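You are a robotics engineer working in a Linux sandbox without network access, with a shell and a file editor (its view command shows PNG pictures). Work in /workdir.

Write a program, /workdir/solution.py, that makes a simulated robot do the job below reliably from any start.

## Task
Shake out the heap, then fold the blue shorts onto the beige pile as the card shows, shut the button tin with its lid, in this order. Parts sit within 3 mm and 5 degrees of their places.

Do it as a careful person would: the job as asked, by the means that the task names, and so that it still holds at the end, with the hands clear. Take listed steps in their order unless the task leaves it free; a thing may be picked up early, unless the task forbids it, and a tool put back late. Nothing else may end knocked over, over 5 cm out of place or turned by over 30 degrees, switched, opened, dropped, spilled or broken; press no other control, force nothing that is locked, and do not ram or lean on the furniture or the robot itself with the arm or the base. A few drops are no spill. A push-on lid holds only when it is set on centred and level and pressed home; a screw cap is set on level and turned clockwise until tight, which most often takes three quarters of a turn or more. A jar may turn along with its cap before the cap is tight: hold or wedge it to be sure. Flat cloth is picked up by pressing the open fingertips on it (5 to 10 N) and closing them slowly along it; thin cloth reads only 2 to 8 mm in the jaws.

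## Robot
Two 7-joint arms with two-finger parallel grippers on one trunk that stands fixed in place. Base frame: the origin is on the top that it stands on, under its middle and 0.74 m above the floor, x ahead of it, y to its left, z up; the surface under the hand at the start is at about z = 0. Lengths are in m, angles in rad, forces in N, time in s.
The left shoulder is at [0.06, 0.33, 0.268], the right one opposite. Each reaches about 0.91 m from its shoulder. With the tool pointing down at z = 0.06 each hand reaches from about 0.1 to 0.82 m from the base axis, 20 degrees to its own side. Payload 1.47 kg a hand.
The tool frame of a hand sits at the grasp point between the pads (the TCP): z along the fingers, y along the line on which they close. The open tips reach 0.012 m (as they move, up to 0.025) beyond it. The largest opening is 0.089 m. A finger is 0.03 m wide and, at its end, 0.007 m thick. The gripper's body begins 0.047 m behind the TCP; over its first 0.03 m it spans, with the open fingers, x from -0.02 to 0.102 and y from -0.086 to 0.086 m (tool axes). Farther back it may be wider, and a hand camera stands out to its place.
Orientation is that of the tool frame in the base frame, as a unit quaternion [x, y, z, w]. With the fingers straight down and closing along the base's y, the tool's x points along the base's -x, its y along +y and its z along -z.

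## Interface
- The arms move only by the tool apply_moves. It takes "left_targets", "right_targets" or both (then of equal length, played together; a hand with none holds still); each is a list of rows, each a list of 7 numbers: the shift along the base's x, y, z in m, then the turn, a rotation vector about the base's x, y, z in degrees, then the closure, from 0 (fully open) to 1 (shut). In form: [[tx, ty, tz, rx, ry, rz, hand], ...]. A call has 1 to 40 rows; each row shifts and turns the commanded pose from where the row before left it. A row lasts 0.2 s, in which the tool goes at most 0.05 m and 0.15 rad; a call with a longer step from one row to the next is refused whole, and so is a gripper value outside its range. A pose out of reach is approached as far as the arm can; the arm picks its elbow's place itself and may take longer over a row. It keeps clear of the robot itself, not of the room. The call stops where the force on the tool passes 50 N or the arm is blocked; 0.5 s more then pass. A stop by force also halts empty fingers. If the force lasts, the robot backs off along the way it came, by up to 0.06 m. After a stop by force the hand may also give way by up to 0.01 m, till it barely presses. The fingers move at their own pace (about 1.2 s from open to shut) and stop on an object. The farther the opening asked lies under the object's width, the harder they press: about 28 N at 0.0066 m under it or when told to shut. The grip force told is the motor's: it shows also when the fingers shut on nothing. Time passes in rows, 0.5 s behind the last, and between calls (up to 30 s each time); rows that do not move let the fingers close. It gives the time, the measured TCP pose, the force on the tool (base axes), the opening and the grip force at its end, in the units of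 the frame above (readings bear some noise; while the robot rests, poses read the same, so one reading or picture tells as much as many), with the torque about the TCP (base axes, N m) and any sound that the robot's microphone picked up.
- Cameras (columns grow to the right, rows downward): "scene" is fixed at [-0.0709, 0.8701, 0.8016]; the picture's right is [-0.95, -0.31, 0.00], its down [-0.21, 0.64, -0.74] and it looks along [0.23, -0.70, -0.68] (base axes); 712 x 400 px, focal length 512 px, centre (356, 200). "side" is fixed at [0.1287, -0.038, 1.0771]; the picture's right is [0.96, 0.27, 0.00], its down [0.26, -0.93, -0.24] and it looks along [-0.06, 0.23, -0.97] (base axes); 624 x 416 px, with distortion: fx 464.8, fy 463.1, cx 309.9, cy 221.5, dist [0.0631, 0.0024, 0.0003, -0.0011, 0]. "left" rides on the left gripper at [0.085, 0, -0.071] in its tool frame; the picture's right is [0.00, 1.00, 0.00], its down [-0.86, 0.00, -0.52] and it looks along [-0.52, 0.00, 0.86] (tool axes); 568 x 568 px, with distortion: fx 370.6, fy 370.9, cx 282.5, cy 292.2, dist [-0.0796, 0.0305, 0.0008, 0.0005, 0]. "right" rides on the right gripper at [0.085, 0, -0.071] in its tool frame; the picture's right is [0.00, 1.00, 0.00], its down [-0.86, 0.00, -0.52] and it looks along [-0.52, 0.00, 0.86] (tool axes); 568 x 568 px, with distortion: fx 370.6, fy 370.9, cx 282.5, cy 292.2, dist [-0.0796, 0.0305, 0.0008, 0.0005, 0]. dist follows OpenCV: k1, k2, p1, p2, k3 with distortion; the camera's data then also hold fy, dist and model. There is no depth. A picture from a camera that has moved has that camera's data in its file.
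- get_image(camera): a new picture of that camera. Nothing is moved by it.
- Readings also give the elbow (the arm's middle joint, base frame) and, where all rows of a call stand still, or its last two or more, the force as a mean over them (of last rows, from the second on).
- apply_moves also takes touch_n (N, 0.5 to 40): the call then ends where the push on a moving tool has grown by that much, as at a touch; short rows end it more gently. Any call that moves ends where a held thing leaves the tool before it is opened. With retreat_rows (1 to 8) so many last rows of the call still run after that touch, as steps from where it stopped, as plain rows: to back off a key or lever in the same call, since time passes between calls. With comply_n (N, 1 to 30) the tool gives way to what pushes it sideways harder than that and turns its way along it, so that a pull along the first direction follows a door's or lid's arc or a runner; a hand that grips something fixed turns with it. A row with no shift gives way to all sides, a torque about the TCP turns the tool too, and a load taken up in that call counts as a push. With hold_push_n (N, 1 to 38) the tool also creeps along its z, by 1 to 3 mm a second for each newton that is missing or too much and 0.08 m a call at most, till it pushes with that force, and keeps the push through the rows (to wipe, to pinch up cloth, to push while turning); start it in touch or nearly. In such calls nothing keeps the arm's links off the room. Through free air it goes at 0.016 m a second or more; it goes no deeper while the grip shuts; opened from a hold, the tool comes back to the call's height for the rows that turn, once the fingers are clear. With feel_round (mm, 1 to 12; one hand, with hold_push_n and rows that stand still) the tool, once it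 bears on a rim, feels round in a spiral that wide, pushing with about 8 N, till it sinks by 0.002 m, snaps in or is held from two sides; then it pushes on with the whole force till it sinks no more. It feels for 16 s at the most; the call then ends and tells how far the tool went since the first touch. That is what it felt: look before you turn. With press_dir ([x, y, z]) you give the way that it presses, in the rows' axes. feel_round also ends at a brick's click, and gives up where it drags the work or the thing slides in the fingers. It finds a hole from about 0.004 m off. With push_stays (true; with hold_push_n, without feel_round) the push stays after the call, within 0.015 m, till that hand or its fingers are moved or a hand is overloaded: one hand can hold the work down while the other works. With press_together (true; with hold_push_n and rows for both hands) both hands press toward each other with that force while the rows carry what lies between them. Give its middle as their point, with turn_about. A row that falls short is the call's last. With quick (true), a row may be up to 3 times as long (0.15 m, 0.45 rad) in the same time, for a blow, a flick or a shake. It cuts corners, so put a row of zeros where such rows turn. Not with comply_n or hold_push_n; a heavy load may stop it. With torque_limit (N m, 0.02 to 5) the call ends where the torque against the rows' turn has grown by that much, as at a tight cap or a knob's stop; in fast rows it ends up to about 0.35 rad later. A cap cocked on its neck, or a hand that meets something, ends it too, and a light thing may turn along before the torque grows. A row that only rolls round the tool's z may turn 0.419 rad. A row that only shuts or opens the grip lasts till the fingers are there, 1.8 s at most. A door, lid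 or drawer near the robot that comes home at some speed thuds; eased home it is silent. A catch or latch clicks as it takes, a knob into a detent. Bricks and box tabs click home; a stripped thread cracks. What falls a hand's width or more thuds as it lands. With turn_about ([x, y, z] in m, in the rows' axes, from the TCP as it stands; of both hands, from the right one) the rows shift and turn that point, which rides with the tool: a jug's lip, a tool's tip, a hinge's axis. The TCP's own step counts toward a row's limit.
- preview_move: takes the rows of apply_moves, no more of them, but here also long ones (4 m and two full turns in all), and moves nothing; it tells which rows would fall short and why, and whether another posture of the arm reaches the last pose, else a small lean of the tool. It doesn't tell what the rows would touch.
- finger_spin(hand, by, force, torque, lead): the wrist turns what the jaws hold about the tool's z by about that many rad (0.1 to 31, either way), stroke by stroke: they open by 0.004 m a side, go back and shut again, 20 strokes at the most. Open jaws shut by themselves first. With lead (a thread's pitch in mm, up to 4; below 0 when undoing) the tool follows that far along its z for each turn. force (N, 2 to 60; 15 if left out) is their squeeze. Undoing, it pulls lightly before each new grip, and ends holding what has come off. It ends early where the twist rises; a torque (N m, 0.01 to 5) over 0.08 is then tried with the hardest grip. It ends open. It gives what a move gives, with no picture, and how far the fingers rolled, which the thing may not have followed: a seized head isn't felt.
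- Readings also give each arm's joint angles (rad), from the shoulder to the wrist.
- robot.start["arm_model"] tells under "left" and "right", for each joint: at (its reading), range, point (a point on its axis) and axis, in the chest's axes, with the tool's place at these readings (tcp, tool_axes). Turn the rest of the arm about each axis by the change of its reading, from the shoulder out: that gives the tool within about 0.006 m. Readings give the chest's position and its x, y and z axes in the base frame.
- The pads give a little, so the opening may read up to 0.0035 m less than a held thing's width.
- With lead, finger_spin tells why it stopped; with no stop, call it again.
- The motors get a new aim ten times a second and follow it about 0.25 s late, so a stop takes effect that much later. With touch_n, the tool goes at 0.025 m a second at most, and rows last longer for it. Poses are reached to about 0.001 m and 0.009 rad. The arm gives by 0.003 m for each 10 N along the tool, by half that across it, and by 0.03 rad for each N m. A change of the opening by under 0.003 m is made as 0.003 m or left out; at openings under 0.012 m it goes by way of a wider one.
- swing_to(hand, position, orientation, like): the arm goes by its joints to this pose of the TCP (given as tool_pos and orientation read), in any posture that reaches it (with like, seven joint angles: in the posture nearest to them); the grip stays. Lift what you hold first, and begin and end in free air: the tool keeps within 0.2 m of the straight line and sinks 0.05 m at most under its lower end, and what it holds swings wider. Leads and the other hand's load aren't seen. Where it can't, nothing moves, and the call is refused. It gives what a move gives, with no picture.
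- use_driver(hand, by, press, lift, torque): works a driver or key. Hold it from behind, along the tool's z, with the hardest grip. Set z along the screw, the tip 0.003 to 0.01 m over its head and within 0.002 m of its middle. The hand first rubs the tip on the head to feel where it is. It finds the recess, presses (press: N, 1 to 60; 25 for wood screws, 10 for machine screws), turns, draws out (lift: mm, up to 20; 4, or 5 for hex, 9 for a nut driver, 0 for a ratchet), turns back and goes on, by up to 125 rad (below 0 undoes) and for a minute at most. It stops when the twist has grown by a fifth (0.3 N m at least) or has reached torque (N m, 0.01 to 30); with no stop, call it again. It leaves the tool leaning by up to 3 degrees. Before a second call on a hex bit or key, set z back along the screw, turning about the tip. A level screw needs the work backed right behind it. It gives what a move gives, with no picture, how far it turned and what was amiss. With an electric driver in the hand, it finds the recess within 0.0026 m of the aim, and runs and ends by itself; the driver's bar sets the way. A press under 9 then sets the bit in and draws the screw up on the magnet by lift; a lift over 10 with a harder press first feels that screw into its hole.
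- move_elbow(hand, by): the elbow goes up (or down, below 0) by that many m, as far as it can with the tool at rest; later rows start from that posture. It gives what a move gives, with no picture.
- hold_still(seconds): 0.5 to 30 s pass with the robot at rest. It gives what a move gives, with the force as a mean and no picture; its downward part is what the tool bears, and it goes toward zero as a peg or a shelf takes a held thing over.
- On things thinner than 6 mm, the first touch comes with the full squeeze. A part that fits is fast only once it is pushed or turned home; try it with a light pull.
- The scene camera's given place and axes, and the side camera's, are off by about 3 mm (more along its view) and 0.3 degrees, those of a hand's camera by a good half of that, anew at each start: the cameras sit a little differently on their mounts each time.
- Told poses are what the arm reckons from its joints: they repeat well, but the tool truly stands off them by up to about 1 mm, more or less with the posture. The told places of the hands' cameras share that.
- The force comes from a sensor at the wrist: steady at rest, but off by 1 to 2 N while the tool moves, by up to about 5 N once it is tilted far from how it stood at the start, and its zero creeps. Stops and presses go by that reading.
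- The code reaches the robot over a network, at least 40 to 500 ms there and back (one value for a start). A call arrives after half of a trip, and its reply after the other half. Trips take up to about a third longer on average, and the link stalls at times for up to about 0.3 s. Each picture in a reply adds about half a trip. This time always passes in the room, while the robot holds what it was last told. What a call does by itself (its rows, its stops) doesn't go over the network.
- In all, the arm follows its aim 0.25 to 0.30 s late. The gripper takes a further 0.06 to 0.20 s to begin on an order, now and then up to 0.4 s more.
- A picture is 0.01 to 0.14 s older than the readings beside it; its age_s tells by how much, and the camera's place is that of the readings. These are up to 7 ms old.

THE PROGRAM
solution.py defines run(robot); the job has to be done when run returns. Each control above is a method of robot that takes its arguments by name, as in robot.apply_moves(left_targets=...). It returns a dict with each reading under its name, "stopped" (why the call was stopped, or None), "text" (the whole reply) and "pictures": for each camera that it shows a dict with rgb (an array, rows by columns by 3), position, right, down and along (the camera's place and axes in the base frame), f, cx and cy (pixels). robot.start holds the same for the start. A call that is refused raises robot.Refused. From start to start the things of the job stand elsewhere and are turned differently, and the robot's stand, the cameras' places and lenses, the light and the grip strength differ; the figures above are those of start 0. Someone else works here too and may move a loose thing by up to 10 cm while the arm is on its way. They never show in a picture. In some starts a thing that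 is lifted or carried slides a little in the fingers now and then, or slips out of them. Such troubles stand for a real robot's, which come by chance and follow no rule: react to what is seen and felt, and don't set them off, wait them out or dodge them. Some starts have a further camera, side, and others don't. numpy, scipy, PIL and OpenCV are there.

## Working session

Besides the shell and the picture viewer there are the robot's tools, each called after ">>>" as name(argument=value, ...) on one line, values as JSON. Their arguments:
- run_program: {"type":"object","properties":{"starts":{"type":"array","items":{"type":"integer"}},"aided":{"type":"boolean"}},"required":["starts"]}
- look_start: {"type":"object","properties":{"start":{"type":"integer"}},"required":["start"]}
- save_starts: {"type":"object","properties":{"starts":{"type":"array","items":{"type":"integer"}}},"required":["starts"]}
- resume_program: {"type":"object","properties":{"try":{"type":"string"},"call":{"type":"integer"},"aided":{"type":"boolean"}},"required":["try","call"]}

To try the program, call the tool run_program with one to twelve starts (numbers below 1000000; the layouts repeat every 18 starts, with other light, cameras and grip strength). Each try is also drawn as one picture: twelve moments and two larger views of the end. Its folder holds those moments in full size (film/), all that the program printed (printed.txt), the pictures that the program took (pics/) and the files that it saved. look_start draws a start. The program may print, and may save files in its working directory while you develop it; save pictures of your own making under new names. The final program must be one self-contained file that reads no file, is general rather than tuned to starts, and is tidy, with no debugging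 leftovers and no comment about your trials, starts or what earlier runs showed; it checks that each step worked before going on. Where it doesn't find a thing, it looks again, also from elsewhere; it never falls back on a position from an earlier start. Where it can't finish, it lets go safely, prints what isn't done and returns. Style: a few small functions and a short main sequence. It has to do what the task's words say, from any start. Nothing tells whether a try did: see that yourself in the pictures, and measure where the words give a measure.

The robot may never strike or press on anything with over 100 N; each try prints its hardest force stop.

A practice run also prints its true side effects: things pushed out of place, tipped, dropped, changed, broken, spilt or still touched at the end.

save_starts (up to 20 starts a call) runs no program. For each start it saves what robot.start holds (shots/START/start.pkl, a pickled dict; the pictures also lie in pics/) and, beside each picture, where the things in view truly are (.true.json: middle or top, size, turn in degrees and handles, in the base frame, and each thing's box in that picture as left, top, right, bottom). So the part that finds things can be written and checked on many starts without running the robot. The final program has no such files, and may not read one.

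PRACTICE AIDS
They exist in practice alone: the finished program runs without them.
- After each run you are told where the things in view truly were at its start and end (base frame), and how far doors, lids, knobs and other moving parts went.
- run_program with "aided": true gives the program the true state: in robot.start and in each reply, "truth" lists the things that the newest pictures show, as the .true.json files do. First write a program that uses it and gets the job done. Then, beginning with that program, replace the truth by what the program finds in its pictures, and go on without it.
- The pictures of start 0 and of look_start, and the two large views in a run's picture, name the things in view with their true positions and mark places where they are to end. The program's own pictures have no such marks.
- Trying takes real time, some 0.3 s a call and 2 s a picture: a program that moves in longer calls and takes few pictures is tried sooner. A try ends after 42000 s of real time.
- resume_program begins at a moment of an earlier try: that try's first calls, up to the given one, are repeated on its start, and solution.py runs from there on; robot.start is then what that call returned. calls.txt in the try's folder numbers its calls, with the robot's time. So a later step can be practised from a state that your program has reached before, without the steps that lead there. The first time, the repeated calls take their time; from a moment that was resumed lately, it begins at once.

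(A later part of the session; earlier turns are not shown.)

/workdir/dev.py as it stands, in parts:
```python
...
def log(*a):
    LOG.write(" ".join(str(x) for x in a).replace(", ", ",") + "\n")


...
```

>>> run_program(starts=[0,1,2,3,4,5,6,8,9,11,13,17], aided=true)

```text
start 0: the program ran to its end; ended at 163 s after 78 calls; force stops 0; side effects: none; picture: runs/012_start0/film.png
truly, at the start (base frame, m): blue shorts middle [0.283, 0.048, 0.029], its own corners (two of the hem, then the upper outer ends) [[0.33, 0.019, 0.001], [0.309, 0.113, 0.001], [0.295, 0.149, 0.036], [0.327, 0.046, 0.003]], the middle of its top edge [0.265, 0.134, 0.042], 20% lying open; red button tin middle [0.3, 0.502, 0.018], turned 54.0 degrees; button tin lid middle [0.396, 0.44, 0.016], turned 83.0 degrees; lid mat middle [0.396, 0.44, 0.004], turned 83.0 degrees
truly, at the end (base frame, m): blue shorts middle [0.285, -0.363, 0.048], its own corners (two of the hem, then the upper outer ends) [[0.224, -0.159, 0.047], [0.285, -0.379, 0.053], [0.225, -0.425, 0.004], [0.229, -0.248, 0.064]], the middle of its top edge [0.197, -0.405, 0.071], 36% lying open; red button tin middle [0.3, 0.502, 0.018], turned 54.0 degrees; button tin lid middle [0.396, 0.44, 0.016], turned 83.0 degrees; folded shorts middle [0.31, -0.265, 0.032], turned 86.0 degrees; folded shorts middle [0.304, -0.259, 0.016], turned 84.0 degrees; linen board middle [0.304, -0.261, 0.004], turned 85.0 degrees
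finished

start 1: the program ran to its end; ended at 58 s after 36 calls; force stops 0; side effects: blue shorts is still touched; picture: runs/012_start1/film.png
truly, at the start (base frame, m): blue shorts middle [0.283, 0.048, 0.029], its own corners (two of the hem, then the upper outer ends) [[0.33, 0.018, 0.001], [0.31, 0.113, 0.001], [0.295, 0.149, 0.036], [0.327, 0.046, 0.003]], the middle of its top edge [0.266, 0.133, 0.042], 20% lying open; red button tin middle [0.28, 0.463, 0.018], turned 74.0 degrees; button tin lid middle [0.424, 0.44, 0.016], turned 74.0 degrees; red band t-shirt middle [0.023, 0.573, 0.037], its own corners (two of the hem, then the upper outer ends) [[-0.036, 0.547, 0.001], [0.015, 0.594, 0.001], [0.129, 0.561, 0.006], [0.049, 0.532, 0.001]], the middle of its top edge [0.035, 0.559, 0.076], 16% lying open
truly, at the end (base frame, m): blue shorts middle [0.367, -0.019, 0.564], its own corners (two of the hem, then the upper outer ends) [[0.356, -0.126, 0.563], [0.42, 0.03, 0.275], [0.349, 0.05, 0.424], [0.432, -0.079, 0.703]], the middle of its top edge [0.414, -0.001, 0.577], 12% lying open; red button tin middle [0.28, 0.463, 0.018], turned 74.0 degrees; button tin lid middle [0.424, 0.44, 0.016], turned 74.0 degrees; folded shorts middle [0.307, -0.371, 0.032], turned 89.0 degrees; folded shorts middle [0.301, -0.366, 0.016], turned 86.0 degrees; linen board middle [0.302, -0.368, 0.004], turned 88.0 degrees
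ended: Trouble('the lowest tip was missed')

start 2: the program ran to its end; ended at 154 s after 78 calls; force stops 0; side effects: blue shorts is still touched; picture: runs/012_start2/film.png
truly, at the start (base frame, m): blue shorts middle [0.283, 0.048, 0.029], its own corners (two of the hem, then the upper outer ends) [[0.33, 0.019, 0.001], [0.309, 0.113, 0.001], [0.295, 0.149, 0.036], [0.327, 0.046, 0.003]], the middle of its top edge [0.265, 0.134, 0.042], 20% lying open; red button tin middle [0.279, 0.472, 0.018], turned 106.0 degrees; button tin lid middle [0.428, 0.473, 0.016], turned 102.0 degrees; red band t-shirt middle [0.023, 0.573, 0.037], its own corners (two of the hem, then the upper outer ends) [[-0.036, 0.547, 0.001], [0.014, 0.594, 0.001], [0.128, 0.561, 0.006], [0.049, 0.532, 0.001]], the middle of its top edge [0.035, 0.559, 0.076], 16% lying open
truly, at the end (base frame, m): blue shorts middle [0.397, 0.092, -0.001], its own corners (two of the hem, then the upper outer ends) [[0.402, -0.068, 0.015], [0.519, 0.269, -0.152], [0.195, 0.156, 0.007], [0.2, 0.136, 0.024]], the middle of its top edge [0.207, -0.038, 0.008], 36% lying open; red button tin middle [0.279, 0.472, 0.018], turned 106.0 degrees; button tin lid middle [0.428, 0.473, 0.016], turned 102.0 degrees; lid mat middle [0.428, 0.473, 0.004], turned 102.0 degrees; linen board middle [0.299, -0.325, 0.004], turned 92.0 degrees; folded shorts middle [0.299, -0.323, 0.016], turned 91.0 degrees; folded shorts middle [0.305, -0.328, 0.032], turned 93.0 degrees
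ended: Trouble('the cloth is not in the fingers')

start 3: the program ran to its end; ended at 163 s after 89 calls; force stops 0; side effects: none; picture: runs/012_start3/film.png
truly, at the start (base frame, m): blue shorts middle [0.277, 0.072, 0.029], its own corners (two of the hem, then the upper outer ends) [[0.23, 0.101, 0.001], [0.251, 0.007, 0.001], [0.265, -0.029, 0.036], [0.233, 0.074, 0.003]], the middle of its top edge [0.295, -0.014, 0.042], 20% lying open; red button tin middle [0.289, 0.449, 0.018], turned 63.0 degrees; button tin lid middle [0.411, 0.467, 0.016], turned 61.0 degrees; red band t-shirt middle [0.023, 0.573, 0.037], its own corners (two of the hem, then the upper outer ends) [[-0.036, 0.547, 0.001], [0.015, 0.594, 0.001], [0.129, 0.561, 0.006], [0.049, 0.532, 0.001]], the middle of its top edge [0.035, 0.559, 0.076], 16% lying open
truly, at the end (base frame, m): blue shorts middle [0.317, -0.39, 0.055], its own corners (two of the hem, then the upper outer ends) [[0.305, -0.276, 0.042], [0.28, -0.377, 0.042], [0.153, -0.408, 0.016], [0.201, -0.27, 0.051]], the middle of its top edge [0.173, -0.452, 0.05], 31% lying open; red button tin middle [0.289, 0.449, 0.018], turned 63.0 degrees; button tin lid middle [0.411, 0.467, 0.016], turned 61.0 degrees; folded shorts middle [0.324, -0.311, 0.032], turned 90.0 degrees; folded shorts middle [0.318, -0.305, 0.016], turned 88.0 degrees; linen board middle [0.318, -0.308, 0.004], turned 89.0 degrees
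finished

start 4: the program ran to its end; ended at 74 s after 39 calls; force stops 0; side effects: none; picture: runs/012_start4/film.png
truly, at the start (base frame, m): blue shorts middle [0.285, 0.035, 0.031], its own corners (two of the hem, then the upper outer ends) [[0.333, 0.024, 0.001], [0.321, 0.154, 0.002], [0.218, 0.158, 0.006], [0.196, 0.008, 0.004]], the middle of its top edge [0.26, 0.102, 0.001], 18% lying open; red button tin middle [0.253, 0.478, 0.018], turned 66.0 degrees; button tin lid middle [0.374, 0.494, 0.016], turned 59.0 degrees; lid mat middle [0.374, 0.494, 0.004], turned 59.0 degrees
truly, at the end (base frame, m): blue shorts middle [0.389, -0.055, 0.002], its own corners (two of the hem, then the upper outer ends) [[0.515, -0.293, -0.146], [0.504, 0.221, -0.1], [0.209, 0.106, 0.001], [0.202, -0.238, 0.021]], the middle of its top edge [0.274, -0.067, 0.002], 63% lying open; red button tin middle [0.253, 0.478, 0.018], turned 66.0 degrees; button tin lid middle [0.374, 0.494, 0.016], turned 59.0 degrees; linen board middle [0.307, -0.355, 0.004], turned 96.0 degrees; folded shorts middle [0.306, -0.352, 0.016], turned 95.0 degrees; folded shorts middle [0.313, -0.357, 0.032], turned 98.0 degrees
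ended: Trouble('the cloth is not in the fingers')

start 5: the program ran to its end; ended at 77 s after 36 calls; force stops 0; side effects: blue shorts is still touched; picture: runs/012_start5/film.png
truly, at the start (base frame, m): blue shorts middle [0.277, 0.072, 0.029], its own corners (two of the hem, then the upper outer ends) [[0.23, 0.101, 0.001], [0.251, 0.007, 0.001], [0.265, -0.029, 0.036], [0.233, 0.074, 0.003]], the middle of its top edge [0.295, -0.014, 0.042], 20% lying open; red button tin middle [0.3, 0.454, 0.018], turned 117.0 degrees; button tin lid middle [0.425, 0.48, 0.016], turned 87.0 degrees; red band t-shirt middle [0.023, 0.573, 0.037], its own corners (two of the hem, then the upper outer ends) [[-0.036, 0.547, 0.001], [0.014, 0.594, 0.001], [0.128, 0.561, 0.006], [0.049, 0.532, 0.001]], the middle of its top edge [0.035, 0.559, 0.076], 16% lying open
truly, at the end (base frame, m): blue shorts middle [0.37, -0.048, 0.568], its own corners (two of the hem, then the upper outer ends) [[0.372, 0.071, 0.582], [0.348, 0.029, 0.254], [0.329, -0.12, 0.408], [0.367, 0.0, 0.695]], the middle of its top edge [0.305, -0.044, 0.583], 11% lying open; red button tin middle [0.3, 0.454, 0.018], turned 117.0 degrees; button tin lid middle [0.425, 0.48, 0.016], turned 87.0 degrees; folded shorts middle [0.312, -0.335, 0.032], turned 98.0 degrees; linen board middle [0.306, -0.333, 0.004], turned 97.0 degrees; folded shorts middle [0.305, -0.331, 0.016], turned 95.0 degrees
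ended: Trouble('the lowest tip was missed')

start 6: the program ran to its end; ended at 70 s after 36 calls; force stops 0; side effects: blue shorts is still touched; picture: runs/012_start6/film.png
truly, at the start (base frame, m): blue shorts middle [0.277, 0.072, 0.029], its own corners (two of the hem, then the upper outer ends) [[0.23, 0.101, 0.001], [0.251, 0.007, 0.001], [0.265, -0.029, 0.036], [0.233, 0.074, 0.003]], the middle of its top edge [0.295, -0.014, 0.042], 20% lying open; red button tin middle [0.263, 0.483, 0.018], turned 94.0 degrees; button tin lid middle [0.355, 0.462, 0.016], turned 82.0 degrees; red band t-shirt middle [0.023, 0.573, 0.037], its own corners (two of the hem, then the upper outer ends) [[-0.036, 0.547, 0.001], [0.015, 0.594, 0.001], [0.129, 0.561, 0.006], [0.049, 0.532, 0.001]], the middle of its top edge [0.035, 0.559, 0.076], 16% lying open
truly, at the end (base frame, m): blue shorts middle [0.37, -0.04, 0.571], its own corners (two of the hem, then the upper outer ends) [[0.404, 0.054, 0.594], [0.393, 0.022, 0.261], [0.302, -0.081, 0.399], [0.396, -0.017, 0.69]], the middle of its top edge [0.306, -0.019, 0.577], 11% lying open; red button tin middle [0.263, 0.483, 0.018], turned 94.0 degrees; button tin lid middle [0.355, 0.462, 0.016], turned 82.0 degrees; folded shorts middle [0.313, -0.355, 0.032], turned 90.0 degrees; linen board middle [0.308, -0.353, 0.004], turned 89.0 degrees; folded shorts middle [0.307, -0.35, 0.016], turned 87.0 degrees
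ended: Trouble('the lowest tip was missed')

start 8: the program ran to its end; ended at 133 s after 74 calls; force stops 0; side effects: none; picture: runs/012_start8/film.png
truly, at the start (base frame, m): blue shorts middle [0.285, 0.035, 0.031], its own corners (two of the hem, then the upper outer ends) [[0.333, 0.023, 0.001], [0.321, 0.154, 0.002], [0.218, 0.158, 0.006], [0.196, 0.008, 0.004]], the middle of its top edge [0.26, 0.102, 0.001], 18% lying open; red button tin middle [0.295, 0.497, 0.018], turned 83.0 degrees; button tin lid middle [0.401, 0.433, 0.016], turned 76.0 degrees; red band t-shirt middle [0.023, 0.573, 0.037], its own corners (two of the hem, then the upper outer ends) [[-0.036, 0.547, 0.001], [0.015, 0.594, 0.001], [0.129, 0.561, 0.006], [0.049, 0.532, 0.001]], the middle of its top edge [0.035, 0.559, 0.076], 16% lying open
truly, at the end (base frame, m): blue shorts middle [0.324, -0.441, 0.052], its own corners (two of the hem, then the upper outer ends) [[0.234, -0.267, 0.054], [0.275, -0.503, 0.041], [0.207, -0.55, 0.001], [0.262, -0.331, 0.073]], the middle of its top edge [0.3, -0.485, 0.078], 33% lying open; red button tin middle [0.295, 0.497, 0.018], turned 83.0 degrees; button tin lid middle [0.401, 0.433, 0.016], turned 76.0 degrees; folded shorts middle [0.326, -0.37, 0.032], turned 95.0 degrees; folded shorts middle [0.319, -0.364, 0.016], turned 92.0 degrees; linen board middle [0.32, -0.367, 0.004], turned 94.0 degrees
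finished

start 9: the program ran to its end; ended at 119 s after 63 calls; force stops 0; side effects: none; picture: runs/012_start9/film.png
truly, at the start (base frame, m): blue shorts middle [0.285, 0.035, 0.031], its own corners (two of the hem, then the upper outer ends) [[0.333, 0.023, 0.001], [0.321, 0.154, 0.002], [0.218, 0.158, 0.006], [0.196, 0.008, 0.004]], the middle of its top edge [0.26, 0.102, 0.001], 18% lying open; red button tin middle [0.273, 0.445, 0.018], turned 90.0 degrees; button tin lid middle [0.424, 0.466, 0.016], turned 92.0 degrees; red band t-shirt middle [0.023, 0.573, 0.037], its own corners (two of the hem, then the upper outer ends) [[-0.036, 0.547, 0.001], [0.015, 0.594, 0.001], [0.129, 0.561, 0.006], [0.049, 0.532, 0.001]], the middle of its top edge [0.035, 0.559, 0.076], 16% lying open
truly, at the end (base frame, m): blue shorts middle [0.293, -0.443, 0.059], its own corners (two of the hem, then the upper outer ends) [[0.359, -0.319, 0.041], [0.257, -0.5, 0.041], [0.247, -0.494, 0.041], [0.177, -0.389, 0.068]], the middle of its top edge [0.228, -0.537, 0.062], 27% lying open; red button tin middle [0.273, 0.445, 0.018], turned 90.0 degrees; button tin lid middle [0.424, 0.466, 0.016], turned 92.0 degrees; folded shorts middle [0.309, -0.36, 0.032], turned 83.0 degrees; folded shorts middle [0.304, -0.353, 0.016], turned 81.0 degrees; linen board middle [0.304, -0.356, 0.004], turned 82.0 degrees
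finished

start 11: the program ran to its end; ended at 62 s after 34 calls; force stops 0; side effects: blue shorts on the floor; picture: runs/012_start11/film.png
truly, at the start (base frame, m): blue shorts middle [0.285, 0.035, 0.031], its own corners (two of the hem, then the upper outer ends) [[0.333, 0.023, 0.001], [0.321, 0.154, 0.002], [0.218, 0.158, 0.006], [0.196, 0.008, 0.004]], the middle of its top edge [0.26, 0.102, 0.001], 18% lying open; red button tin middle [0.293, 0.498, 0.018], turned 107.0 degrees; button tin lid middle [0.411, 0.481, 0.016], turned 86.0 degrees; red band t-shirt middle [0.023, 0.573, 0.037], its own corners (two of the hem, then the upper outer ends) [[-0.036, 0.547, 0.001], [0.015, 0.594, 0.001], [0.129, 0.561, 0.006], [0.049, 0.532, 0.001]], the middle of its top edge [0.035, 0.559, 0.076], 16% lying open
truly, at the end (base frame, m): blue shorts middle [0.595, -0.125, -0.725], its own corners (two of the hem, then the upper outer ends) [[0.605, -0.293, -0.739], [0.593, 0.228, -0.738], [0.624, -0.224, -0.739], [0.548, -0.281, -0.682]], the middle of its top edge [0.56, -0.285, -0.739], 38% lying open; red button tin middle [0.293, 0.498, 0.018], turned 107.0 degrees; button tin lid middle [0.411, 0.481, 0.016], turned 86.0 degrees; folded shorts middle [0.308, -0.319, 0.032], turned 98.0 degrees; folded shorts middle [0.301, -0.315, 0.016], turned 96.0 degrees; linen board middle [0.302, -0.317, 0.004], turned 97.0 degrees
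ended: Trouble('the shorts are not seen')

start 13: the program ran to its end; ended at 37 s after 15 calls; force stops 0; side effects: none; picture: runs/012_start13/film.png
truly, at the start (base frame, m): blue shorts middle [0.275, 0.085, 0.031], its own corners (two of the hem, then the upper outer ends) [[0.227, 0.096, 0.001], [0.239, -0.034, 0.002], [0.342, -0.038, 0.006], [0.364, 0.112, 0.004]], the middle of its top edge [0.3, 0.018, 0.001], 18% lying open; red button tin middle [0.265, 0.492, 0.018], turned 96.0 degrees; button tin lid middle [0.402, 0.45, 0.016], turned 64.0 degrees; red band t-shirt middle [0.023, 0.573, 0.037], its own corners (two of the hem, then the upper outer ends) [[-0.036, 0.547, 0.001], [0.015, 0.594, 0.001], [0.129, 0.561, 0.006], [0.049, 0.532, 0.001]], the middle of its top edge [0.035, 0.559, 0.076], 16% lying open
truly, at the end (base frame, m): blue shorts middle [0.355, -0.023, 0.029], its own corners (two of the hem, then the upper outer ends) [[0.295, -0.001, 0.001], [0.253, 0.082, 0.002], [0.25, -0.099, 0.024], [0.462, -0.018, 0.003]], the middle of its top edge [0.358, -0.128, 0.044], 18% lying open; red button tin middle [0.265, 0.492, 0.018], turned 96.0 degrees; button tin lid middle [0.402, 0.45, 0.016], turned 64.0 degrees; lid mat middle [0.402, 0.45, 0.004], turned 64.0 degrees
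ended: Trouble('the cloth is not in the fingers')

start 17: the program ran to its end; ended at 133 s after 57 calls; force stops 0; side effects: blue shorts on the floor; picture: runs/012_start17/film.png
truly, at the start (base frame, m): blue shorts middle [0.285, 0.035, 0.031], its own corners (two of the hem, then the upper outer ends) [[0.333, 0.023, 0.001], [0.321, 0.154, 0.002], [0.218, 0.158, 0.006], [0.196, 0.008, 0.004]], the middle of its top edge [0.26, 0.102, 0.001], 18% lying open; red button tin middle [0.271, 0.456, 0.018], turned 98.0 degrees; button tin lid middle [0.37, 0.451, 0.016], turned 74.0 degrees; red band t-shirt middle [0.023, 0.573, 0.037], its own corners (two of the hem, then the upper outer ends) [[-0.036, 0.547, 0.001], [0.015, 0.594, 0.001], [0.129, 0.561, 0.006], [0.049, 0.532, 0.001]], the middle of its top edge [0.035, 0.559, 0.076], 16% lying open
truly, at the end (base frame, m): blue shorts middle [0.552, 0.067, -0.72], its own corners (two of the hem, then the upper outer ends) [[0.462, 0.232, -0.738], [0.488, 0.025, -0.738], [0.609, -0.021, -0.678], [0.732, 0.129, -0.737]], the middle of its top edge [0.707, -0.024, -0.723], 32% lying open; red button tin middle [0.271, 0.456, 0.018], turned 98.0 degrees; button tin lid middle [0.37, 0.451, 0.016], turned 74.0 degrees; folded shorts middle [0.332, -0.324, 0.032], turned 90.0 degrees; folded shorts middle [0.325, -0.318, 0.016], turned 88.0 degrees; lid mat middle [0.37, 0.451, 0.004], turned 74.0 degrees; linen board middle [0.326, -0.321, 0.004], turned 89.0 degrees
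ended: Trouble('the shorts are not seen')
```

```bash
cd /workdir; cat > lg.py <<'E'
import sys,re
for s in sys.argv[2:]:
    print('==',s)
    for l in open(f'runs/{sys.argv[1]}_start{s}/log.txt'):
        l=l.rstrip()
        if l.startswith('  #'):
            if 'OFF' in l or 'stop' in l or 'left the' in l or 'slip' in l or re.search(r'\] [a-zA-Z]{2}',l): print(re.sub(r' F\[[^]]*\]','',l)[:250])
        elif l.startswith(('#','AID','length')): print(re.sub(r'np.float64\((-?\d\.\d{1,3})\d*\)',r'\1',re.sub(r'(\d\.\d{3})\d+',r'\1',l)).replace('0.','.').replace(' TRUE','')[:250])
E
python3 lg.py 012 0 1 5 6
```

```text
== 0
  #10 t23.9 r374 | r [0.372,-0.08,0.031] w5.9 OFF [0.001,0.001,-0.057] 0.01 q[-1.03,-1.05,1.7,2.4,1.28,1.12,0.83]
#15 hang right [.348,-.051,.838] bottom .296 [[.429,.01,.643],[.383,-.014,.288],[.299,.051,.421],[.406,-.003,.707]] neck [.383,.045,.596] open .1 top .845
#19 hang right [.349,-.051,.722] bottom .148 [[.42,.002,.512],[.373,-.027,.163],[.284,.038,.295],[.397,-.011,.576]] neck [.372,.042,.467] open .1 top .728
#21 tip [.356,-.024,.194] n89248 [[.421,.001,.512],[.375,-.027,.163],[.285,.036,.294],[.398,-.012,.576]] neck [.372,.041,.467] open .11 top .728
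#23 before grip [.356,-.024,.194] w88.8 [[.417,-.005,.511],[.376,-.032,.173],[.294,.037,.295],[.396,-.015,.576]] neck [.376,.038,.467] open .1 top .728
#25 gripped [.356,-.024,.194] w3.3 [[.416,-.004,.511],[.355,-.02,.169],[.291,.035,.295],[.395,-.014,.576]] neck [.375,.036,.467] open .1 top .728
length .529 holder [.227,.554,.44,.158] free [.323,.026,.134,.384]
#30 hang left [.35,.08,.84] bottom .192 [[.363,.104,.202],[.367,.098,.834],[.269,.015,.441],[.29,.014,.232]] neck [.304,.157,.35] open .12 top .85
#32 tip [.375,.166,.238] n101429 [[.394,.095,.201],[.367,.098,.834],[.292,.0,.441],[.307,.022,.23]] neck [.294,.15,.348] open .12 top .85
AID tip [.383,.095,.242]
#34 before grip [.382,.094,.24] w88.4 [[.37,.089,.216],[.367,.098,.834],[.286,-.006,.443],[.311,.035,.27]] neck [.277,.153,.351] open .11 top .85
#36 gripped [.382,.094,.24] w5.0 [[.378,.122,.217],[.367,.098,.834],[.284,-.01,.444],[.314,.036,.265]] neck [.265,.149,.352] open .11 top .85
length .601 holder [.625,.025,.411,.578] free [.036,.595,.249,.093]
#39 spread  [[.328,-.23,.583],[.33,.324,.616],[.272,.267,.215],[.28,-.093,.167]] neck [.321,.086,.171] open .16 top .641
#42 laid held  [[.594,-.231,.033],[.599,.323,.066],[.195,.27,.013],[.168,-.099,.032]] neck [.172,.079,.002] open .67 top .09
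#46 open origin [.182,.093] angle -7.0 fit=.944 waist=.360 [[.503,-.228,-.086],[.507,.281,-.162],[.203,.273,.013],[.169,-.095,.033]] neck [.176,.082,.002] open .62 top .055
  #50 t108.6 r2676 | l [0.187,-0.085,0.032] w6.3 OFF [0.001,-0.001,-0.012] 0.01 q[1.22,0.24,0.05,2.39,-0.02,0.51,1.16] | r [0.408,-0.172,0.066] w2.3 OFF [0.002,0.001,-0.009] 0.01 q[0.38,0.02,0.04,2.56,0.0,0.56,0.55]
#53 leg held  [[.533,.173,-.106],[.503,.291,-.162],[.206,.269,.015],[.209,.241,.026]] neck [.174,.089,.008] open .34 top .046
#58 doubled origin [.178,.136] angle -12.3 fit=.974 down=.228 outs={'right': .020,'left': .222} [[.524,.233,-.138],[.492,.311,-.17],[.214,.316,.01],[.217,.289,.024]] neck [.173,.131,.009] open .34 top .03
  #60 t131.5 r3120 | l [0.449,0.307,0.029] w8.3 OFF [0.002,0.002,-0.009] 0.01 q[-0.03,0.15,0.09,2.54,-0.02,0.46,1.43] | r [0.405,0.109,0.031] w7.6
  #62 t136.4 r3229 | l [0.351,0.342,0.417] w7.6 OFF [-0.01,-0.033,-0.003] 0.01 q[-0.07,-0.57,0.02,2.01,0.0,1.7,1.3] | r [0.305,0.128,0.416] w2.6 stopped in row 1 (left hand): the force on the tool changed by as much as was asked; the commanded pose n
#64 stretched span=.212 [[.383,.334,.166],[.344,.034,.008],[.318,.067,.082],[.287,.281,.189]] neck [.21,.144,.188] open .14 top .405
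#67 over pile  [[.319,-.183,.141],[.281,-.369,.059],[.297,-.441,.062],[.238,-.252,.17]] neck [.185,-.394,.162] open .13 top .386
#71 on pile  [[.224,-.159,.047],[.286,-.379,.053],[.225,-.425,.004],[.229,-.249,.065]] neck [.199,-.406,.072] open .35 top .081
#76 done pile [.162,-.409] -4.25 [[.224,-.159,.047],[.285,-.379,.053],[.225,-.425,.004],[.229,-.248,.064]] neck [.197,-.405,.071] open .36 top .081
== 1
  #10 t18.6 r282 | r [0.374,-0.075,0.03] w9.2 OFF [0.001,-0.0,-0.019] 0.00 q[-1.04,-1.04,1.71,2.38,1.27,1.1,0.8]
#15 hang right [.35,-.051,.838] bottom .212 [[.35,-.13,.565],[.408,-.06,.267],[.333,.052,.405],[.423,-.081,.699]] neck [.407,-.004,.575] open .1 top .837
#17 tip [.353,-.205,.238] n97390 [[.347,-.133,.567],[.418,-.081,.269],[.347,.046,.404],[.421,-.085,.701]] neck [.411,-.013,.576] open .1 top .837
#19 before grip [.353,-.204,.238] w88.7 [[.354,-.126,.564],[.424,-.056,.268],[.344,.05,.404],[.425,-.08,.7]] neck [.413,-.003,.576] open .1 top .837
#21 gripped [.353,-.204,.238] w.0 [[.353,-.129,.565],[.42,-.061,.268],[.346,.044,.404],[.424,-.082,.701]] neck [.414,-.006,.576] open .1 top .837
#26 hang right [.35,-.051,.838] bottom .212 [[.35,-.125,.563],[.429,-.062,.258],[.36,.055,.405],[.428,-.083,.703]] neck [.417,-.011,.577] open .1 top .837
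#28 tip [.351,-.205,.242] n95864 [[.348,-.131,.565],[.415,-.082,.258],[.354,.043,.403],[.428,-.084,.703]] neck [.414,-.016,.576] open .1 top .837
#30 before grip [.351,-.205,.242] w88.7 [[.348,-.125,.563],[.416,-.064,.256],[.356,.051,.404],[.428,-.083,.703]] neck [.417,-.011,.577] open .1 top .837
#32 gripped [.351,-.205,.242] w.0 [[.349,-.127,.563],[.421,-.061,.256],[.356,.05,.404],[.428,-.083,.703]] neck [.416,-.012,.577] open .1 top .837
== 5
  #10 t25.1 r308 | r [0.185,0.198,0.03] w10.5 OFF [0.001,0.001,-0.019] 0.01 q[-0.96,-0.82,2.18,1.89,0.86,0.91,1.78]
#15 hang right [.349,-.052,.837] bottom .204 [[.368,.074,.583],[.345,.012,.274],[.341,-.127,.408],[.359,.003,.698]] neck [.31,-.048,.582] open .1 top .843
#17 tip [.356,-.2,.262] n57283 [[.374,.079,.585],[.274,-.05,.256],[.368,-.13,.407],[.358,.004,.698]] neck [.316,-.057,.58] open .12 top .843
#19 before grip [.356,-.2,.263] w88.8 [[.366,.072,.583],[.334,-.103,.327],[.336,-.136,.41],[.359,.002,.697]] neck [.307,-.054,.582] open .11 top .843
#21 gripped [.356,-.199,.262] w.0 [[.366,.072,.582],[.333,-.102,.327],[.337,-.134,.409],[.359,.002,.697]] neck [.306,-.054,.583] open .11 top .843
#26 hang right [.349,-.052,.836] bottom .204 [[.368,.07,.582],[.324,.014,.251],[.336,-.124,.408],[.363,-.001,.695]] neck [.304,-.049,.583] open .11 top .843
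#28 tip [.215,-.192,.242] n67998 [[.368,.069,.581],[.33,.012,.251],[.339,-.125,.408],[.364,-.001,.695]] neck [.306,-.049,.583] open .11 top .843
#30 before grip [.215,-.191,.243] w88.8 [[.367,.069,.581],[.331,.006,.25],[.344,-.129,.408],[.363,-.002,.695]] neck [.308,-.052,.582] open .11 top .843
#32 gripped [.215,-.191,.242] w.0 [[.367,.069,.581],[.332,.006,.25],[.343,-.129,.408],[.363,-.002,.695]] neck [.308,-.051,.582] open .11 top .843
== 6
  #10 t23.4 r306 | r [0.184,0.203,0.028] w9.7 OFF [0.001,0.002,-0.02] 0.01 q[-0.97,-0.83,2.19,1.87,0.87,0.91,1.81]
#15 hang right [.349,-.051,.837] bottom .204 [[.399,.054,.594],[.396,.009,.268],[.324,-.112,.398],[.393,-.014,.691]] neck [.319,-.032,.572] open .11 top .842
#17 tip [.349,-.198,.254] n96321 [[.397,.054,.594],[.388,.008,.268],[.322,-.114,.398],[.391,-.014,.691]] neck [.317,-.034,.572] open .11 top .842
#19 before grip [.349,-.198,.254] w88.8 [[.394,.051,.593],[.414,-.046,.287],[.322,-.126,.4],[.391,-.016,.69]] neck [.317,-.04,.572] open .11 top .842
#21 gripped [.35,-.198,.255] w.0 [[.394,.052,.593],[.414,-.046,.287],[.319,-.123,.4],[.39,-.015,.69]] neck [.315,-.038,.572] open .1 top .842
#26 hang right [.35,-.052,.837] bottom .204 [[.393,.052,.592],[.392,.011,.255],[.32,-.126,.4],[.39,-.018,.69]] neck [.313,-.042,.572] open .1 top .841
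#28 tip [.275,-.204,.234] n81669 [[.396,.053,.593],[.402,.015,.256],[.32,-.117,.398],[.391,-.017,.69]] neck [.314,-.037,.572] open .1 top .841
#30 before grip [.275,-.204,.234] w88.8 [[.396,.054,.593],[.408,.014,.256],[.326,-.119,.398],[.392,-.017,.69]] neck [.316,-.038,.572] open .1 top .841
#32 gripped [.275,-.204,.235] w.0 [[.397,.053,.593],[.409,.011,.256],[.326,-.12,.398],[.393,-.017,.69]] neck [.317,-.038,.572] open .1 top .841
```

```bash
cd /workdir; python3 lg.py 012 2 3 4 8 9 11 13 17 | grep -vE "before grip|^#[0-9]+ hang|OFF \[-?0.00" | cut -c1-215
```

```text
== 2
  #10 t20.7 r310 | r [0.373,-0.075,0.031] w8.0 OFF [0.0,0.0,-0.018] 0.01 q[-1.03,-1.05,1.7,2.39,1.29,1.12,0.81]
#21 tip [.329,-.147,.17] n88403 [[.444,-.042,.528],[.356,.034,.152],[.276,.013,.29],[.408,-.015,.567]] neck [.359,.05,.461] open .1 top .711
#25 gripped [.329,-.147,.17] w.0 [[.445,-.036,.527],[.353,-.135,.222],[.282,-.008,.292],[.406,-.017,.566]] neck [.36,.038,.459] open .12 top .711
#36 tip [.352,-.09,.238] n111521 [[.441,-.051,.594],[.387,.034,.211],[.285,.023,.355],[.427,-.018,.64]] neck [.368,.051,.527] open .1 top .773
#40 gripped [.352,-.09,.238] w1.6 [[.443,-.051,.595],[.352,-.084,.244],[.284,.011,.355],[.427,-.019,.639]] neck [.37,.041,.525] open .11 top .773
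length .533 holder [.198,.526,.424,.155] free [.37,.008,.169,.414]
#47 tip [.251,.096,.19] n132929 [[.251,.115,.152],[.342,.083,.845],[.4,-.036,.404],[.372,.163,.189]] neck [.328,.031,.3] open .12 top .853
#51 gripped [.25,.097,.187] w4.5 [[.256,.121,.155],[.343,.082,.845],[.401,-.033,.403],[.381,.157,.189]] neck [.306,.038,.299] open .12 top .853
length .662 holder [.694,.009,.456,.657] free [.041,.665,.294,.145]
#54 spread  [[.337,-.306,.582],[.331,.248,.631],[.328,.134,.189],[.345,-.238,.22]] neck [.352,-.063,.187] open .15 top .65
#57 laid held  [[.605,-.305,.03],[.6,.249,.081],[.181,.11,.006],[.246,-.252,.054]] neck [.21,-.086,.002] open .69 top .1
#61 open origin [.228,-.07] angle 9.8 fit=.955 waist=.353 [[.504,-.268,-.234],[.515,.249,-.161],[.195,.111,.007],[.262,-.248,.063]] neck [.219,-.085,.002] open .57 top .077
#68 leg held  [[.42,-.096,.013],[.516,.248,-.162],[.197,.11,.009],[.206,.082,.022]] neck [.223,-.077,.012] open .35 top .043
#73 doubled origin [.182,-.0] angle -11.6 fit=.825 down=.227 outs={'right': .001,'left': .265} [[.408,-.073,.013],[.517,.253,-.171],[.195,.156,.007],[.2,.136,.024]] neck [.207,-.038,.009] open .35 top .042
  #74 t147.9 r3352 | l [0.458,0.21,0.041] w35.2 OFF [0.0,-0.004,0.003] 0.11 q[0.59,0.22,-0.3,2.38,0.16,0.63,1.46] | r [0.404,-0.044,0.038] w34.7
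== 3
#17 tip [.348,-.2,.254] n60834 [[.399,.009,.644],[.429,-.061,.274],[.304,-.075,.4],[.382,-.041,.69]] neck [.324,-.009,.576] open .11 top .841
#21 gripped [.348,-.2,.254] w.0 [[.399,.005,.643],[.43,-.082,.281],[.309,-.081,.4],[.384,-.045,.69]] neck [.327,-.013,.575] open .11 top .841
#32 tip [.423,-.106,.186] n108364 [[.391,.0,.544],[.426,-.074,.167],[.284,-.084,.308],[.375,-.049,.592]] neck [.312,-.014,.482] open .11 top .744
#36 gripped [.423,-.105,.186] w1.5 [[.39,-.005,.543],[.422,-.082,.191],[.284,-.086,.309],[.375,-.052,.592]] neck [.311,-.016,.482] open .12 top .745
length .562 holder [.207,.555,.438,.151] free [.372,.024,.186,.412]
#43 tip [.33,.082,.182] n121972 [[.345,.091,.167],[.336,.099,.85],[.256,.137,.395],[.273,.114,.204]] neck [.409,.154,.319] open .1 top .858
#47 gripped [.329,.081,.178] w1.5 [[.331,.051,.185],[.336,.099,.85],[.224,.099,.398],[.271,.023,.213]] neck [.363,.132,.311] open .11 top .859
length .662 holder [.656,.025,.46,.635] free [.031,.672,.244,.089]
#50 spread  [[.329,-.292,.648],[.33,.284,.648],[.298,.184,.183],[.31,-.189,.202]] neck [.32,-.011,.174] open .15 top .657
#53 laid held  [[.602,-.292,.097],[.6,.285,.098],[.165,.184,.007],[.19,-.178,.015]] neck [.174,-.012,.002] open .69 top .107
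#57 open origin [.176,.005] angle .6 fit=.937 waist=.354 [[.514,-.265,-.148],[.526,.259,-.148],[.173,.188,.008],[.193,-.177,.016]] neck [.173,-.01,.001] open .64 top .053
#64 leg held  [[.577,.148,-.094],[.53,.262,-.147],[.174,.18,.007],[.184,.158,.021]] neck [.171,-.003,.015] open .36 top .049
#69 doubled origin [.186,.009] angle 2.6 fit=.921 down=.275 outs={'right': .032,'left': .218} [[.568,.214,-.127],[.516,.285,-.148],[.177,.192,.006],[.183,.201,.016]] neck [.176,.013,.018] open .35 top .047
#75 stretched span=.190 [[.41,.223,.214],[.423,.088,.084],[.303,.104,.082],[.309,.221,.15]] neck [.285,.038,.122] open .13 top .416
#78 over pile  [[.357,-.283,.193],[.36,-.4,.063],[.248,-.423,.054],[.253,-.285,.128]] neck [.216,-.457,.104] open .12 top .392
#82 on pile  [[.305,-.276,.041],[.28,-.377,.042],[.154,-.408,.018],[.201,-.271,.051]] neck [.175,-.453,.052] open .3 top .09
#87 done pile [.186,-.463] .25 [[.305,-.276,.042],[.28,-.377,.042],[.153,-.408,.016],[.201,-.27,.051]] neck [.173,-.452,.05] open .31 top .091
== 4
#17 tip [.304,.093,.206] n142887 [[.423,.074,.184],[.372,.101,.798],[.41,.17,.409],[.264,.041,.213]] neck [.385,.151,.282] open .12 top .834
AID tip [.409,.074,.23]
#21 gripped [.41,.074,.229] w6.5 [[.411,.089,.226],[.364,.099,.8],[.37,.173,.406],[.302,-.011,.212]] neck [.339,.141,.28] open .12 top .834
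length .612 holder [.615,.044,.442,.634] free [.015,.573,.206,.138]
#24 spread  [[.332,-.312,.606],[.322,.227,.567],[.325,.099,.163],[.283,-.259,.199]] neck [.342,-.098,.157] open .19 top .643
#27 laid held  [[.601,-.312,.056],[.574,.24,.026],[.207,.106,.001],[.2,-.236,.019]] neck [.274,-.067,.002] open .69 top .096
#31 open origin [.19,-.062] angle -1.4 fit=.927 waist=.332 [[.515,-.293,-.146],[.504,.221,-.1],[.209,.106,.001],[.202,-.238,.021]] neck [.274,-.067,.002] open .63 top .057
== 8
#17 tip [.359,.089,.218] n136309 [[.38,.122,.19],[.375,.105,.798],[.44,.146,.404],[.258,.042,.214]] neck [.357,.147,.282] open .1 top .832
AID tip [.362,.118,.222]
#21 gripped [.363,.117,.222] w.0 [[.397,.112,.21],[.369,.105,.799],[.425,.151,.403],[.276,-.017,.212]] neck [.34,.124,.276] open .12 top .831
#28 tip [.389,.084,.206] n127840 [[.402,.091,.175],[.372,.107,.801],[.417,.172,.406],[.268,.003,.209]] neck [.33,.144,.276] open .12 top .831
#32 gripped [.39,.083,.207] w2.0 [[.39,.074,.209],[.368,.106,.801],[.407,.159,.401],[.294,-.044,.211]] neck [.311,.112,.274] open .13 top .831
length .632 holder [.63,.049,.448,.641] free [.01,.595,.209,.16]
#35 spread  [[.331,-.316,.631],[.354,.227,.571],[.326,.119,.151],[.298,-.244,.169]] neck [.346,-.076,.138] open .19 top .644
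#38 laid held  [[.601,-.317,.082],[.607,.209,.02],[.268,.105,.001],[.196,-.216,.009]] neck [.256,-.048,.002] open .7 top .095
#42 open origin [.208,-.019] angle -8.7 fit=.840 waist=.370 [[.521,-.302,-.108],[.507,.21,-.122],[.269,.105,.001],[.196,-.216,.01]] neck [.256,-.048,.002] open .64 top .056
#49 leg held  [[.589,.172,-.144],[.508,.215,-.121],[.273,.097,.001],[.253,.143,.017]] neck [.272,.011,.021] open .33 top .053
#54 doubled origin [.2,.003] angle -4.0 fit=.928 down=.244 outs={'right': .020,'left': .233} [[.536,.215,-.184],[.492,.222,-.125],[.279,.103,.001],[.259,.182,.024]] neck [.279,.024,.02] open .34 top .03
#60 stretched span=.213 [[.384,.233,.161],[.41,.045,.073],[.367,-.02,.124],[.32,.193,.177]] neck [.283,.04,.226] open .14 top .407
#63 over pile  [[.298,-.273,.149],[.344,-.492,.049],[.312,-.552,.109],[.257,-.321,.171]] neck [.233,-.473,.207] open .15 top .391
#67 on pile  [[.235,-.266,.056],[.275,-.503,.041],[.207,-.55,.001],[.263,-.332,.073]] neck [.301,-.485,.079] open .33 top .083
#72 done pile [.201,-.523] 3.5 [[.234,-.267,.054],[.275,-.503,.041],[.207,-.55,.001],[.262,-.331,.073]] neck [.3,-.485,.078] open .33 top .081
== 9
#17 tip [.399,.066,.218] n120298 [[.473,.088,.2],[.38,.058,.821],[.413,.161,.411],[.267,.041,.219]] neck [.365,.162,.299] open .12 top .835
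#21 gripped [.4,.066,.218] w2.6 [[.401,.065,.217],[.38,.058,.821],[.371,.171,.41],[.309,-.038,.213]] neck [.32,.114,.289] open .14 top .835
length .623 holder [.624,.042,.439,.638] free [.002,.604,.221,.139]
#24 spread  [[.331,-.323,.621],[.339,.213,.578],[.312,.109,.164],[.301,-.256,.195]] neck [.333,-.085,.166] open .16 top .654
#27 laid held  [[.601,-.323,.071],[.602,.215,.026],[.168,.122,.004],[.221,-.218,.01]] neck [.255,-.047,.002] open .69 top .109
#31 open origin [.185,-.045] angle 3.0 fit=.925 waist=.338 [[.52,-.3,-.148],[.52,.196,-.131],[.173,.125,.004],[.225,-.219,.009]] neck [.255,-.047,.002] open .62 top .054
  #35 t73.1 r1873 | l [0.22,-0.225,0.038] w3.2 OFF [0.0,-0.001,-0.037] 0.01 q[1.85,0.73,-0.65,1.76,0.56,0.85,0.99] | r [0.456,-0.288,0.068] w3.5
#38 leg held  [[.536,.035,-.012],[.515,.212,-.134],[.175,.133,.006],[.202,.08,.011]] neck [.26,-.036,.002] open .35 top .039
#43 doubled origin [.186,-.013] angle 1.9 fit=.938 down=.275 outs={'right': .026,'left': .222} [[.537,.069,-.015],[.516,.241,-.134],[.174,.168,.004],[.202,.114,.021]] neck [.256,-.003,.002] open .35 top .039
  #47 t100.7 r2518 | l [0.352,0.235,0.418] w2.6 OFF [-0.0,-0.03,-0.003] 0.01 q[0.86,-0.56,-0.34,1.97,-0.19,1.71,2.15] | r [0.358,0.019,0.416] w6.1 stopped in row 2 (right hand): the force on the tool changed by as m
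#49 stretched span=.209 [[.429,.145,.283],[.434,.03,.097],[.364,.049,.071],[.281,.113,.133]] neck [.313,-.029,.202] open .15 top .408
#52 over pile  [[.364,-.314,.247],[.327,-.51,.072],[.264,-.476,.047],[.209,-.39,.106]] neck [.191,-.524,.187] open .16 top .393
#56 on pile  [[.359,-.319,.041],[.257,-.5,.041],[.247,-.494,.041],[.18,-.389,.069]] neck [.231,-.538,.063] open .27 top .1
#61 done pile [.154,-.494] -7.0 [[.359,-.319,.041],[.257,-.5,.041],[.247,-.494,.041],[.177,-.389,.068]] neck [.228,-.537,.062] open .27 top .1
== 11
#17 tip [.403,.171,.208] n126167 [[.421,.172,.182],[.364,.104,.801],[.352,.2,.39],[.361,.077,.186]] neck [.277,.097,.265] open .11 top .83
#21 gripped [.403,.172,.208] w3.9 [[.395,.202,.185],[.353,.095,.802],[.302,.176,.387],[.398,.148,.225]] neck [.307,.071,.26] open .12 top .83
length .638 holder [.665,.039,.463,.618] free [.039,.601,.205,.03]
#24 spread  [[.329,-.31,.58],[.318,.282,.565],[.336,-.092,.331],[.321,-.283,.631]] neck [.309,-.214,.485] open .29 top .641
#27 laid held  [[.6,-.312,.031],[.584,.281,.015],[.63,-.089,-.217],[.592,-.283,.081]] neck [.599,-.209,-.064] open .25 top .091
== 13
== 17
  #10 t22.1 r261 | l [0.307,0.159,0.029] w2.3 OFF [0.0,-0.001,-0.02] 0.00 q[0.7,-0.09,-0.1,2.85,-0.03,0.38,1.74]
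#17 tip [.29,.086,.214] n121806 [[.427,.087,.195],[.379,.1,.796],[.459,.118,.408],[.273,.073,.215]] neck [.411,.14,.284] open .1 top .834
AID tip [.417,.067,.218]
#21 gripped [.416,.068,.218] w2.6 [[.417,.047,.212],[.371,.101,.8],[.411,.166,.41],[.299,-.003,.211]] neck [.338,.145,.282] open .12 top .834
length .622 holder [.629,.047,.44,.634] free [.022,.584,.215,.137]
#24 spread  [[.33,-.297,.638],[.349,.271,.56],[.309,.135,.166],[.282,-.226,.2]] neck [.335,-.059,.166] open .21 top .657
#27 laid held  [[.6,-.297,.089],[.582,.28,.015],[.17,.154,.007],[.182,-.209,.025]] neck [.175,-.04,.002] open .74 top .111
#31 open origin [.174,-.027] angle .6 fit=.949 waist=.354 [[.508,-.277,-.139],[.504,.252,-.094],[.174,.156,.008],[.186,-.21,.025]] neck [.175,-.039,.002] open .66 top .05
#38 leg held  [[.489,-.223,.035],[.505,.251,-.093],[.173,.15,.009],[.187,.125,.024]] neck [.174,-.04,.004] open .47 top .049
#42 half  [[.482,-.193,.039],[.504,.249,-.099],[.175,.191,.008],[.184,.158,.03]] neck [.158,.0,.005] open .47 top .045
  #44 t108.4 r2496 | l [0.184,0.138,0.032] w2.6 OFF [0.0,-0.0,-0.012] 0.01 q[1.14,-0.33,-0.2,3.04,-0.13,0.49,2.65] | r [0.186,-0.001,0.033] w3.3 OFF [-0.0,0.001,-0.01] 0.00 q[-0.34,-1.51,1.54,2.54,1.52,1.54,1.83]
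#49 waist hold span=.142 [[.472,.122,.064],[.458,-.076,.012],[.343,.093,.399],[.413,.168,.532]] neck [.417,.017,.541] open .17 top .571
```

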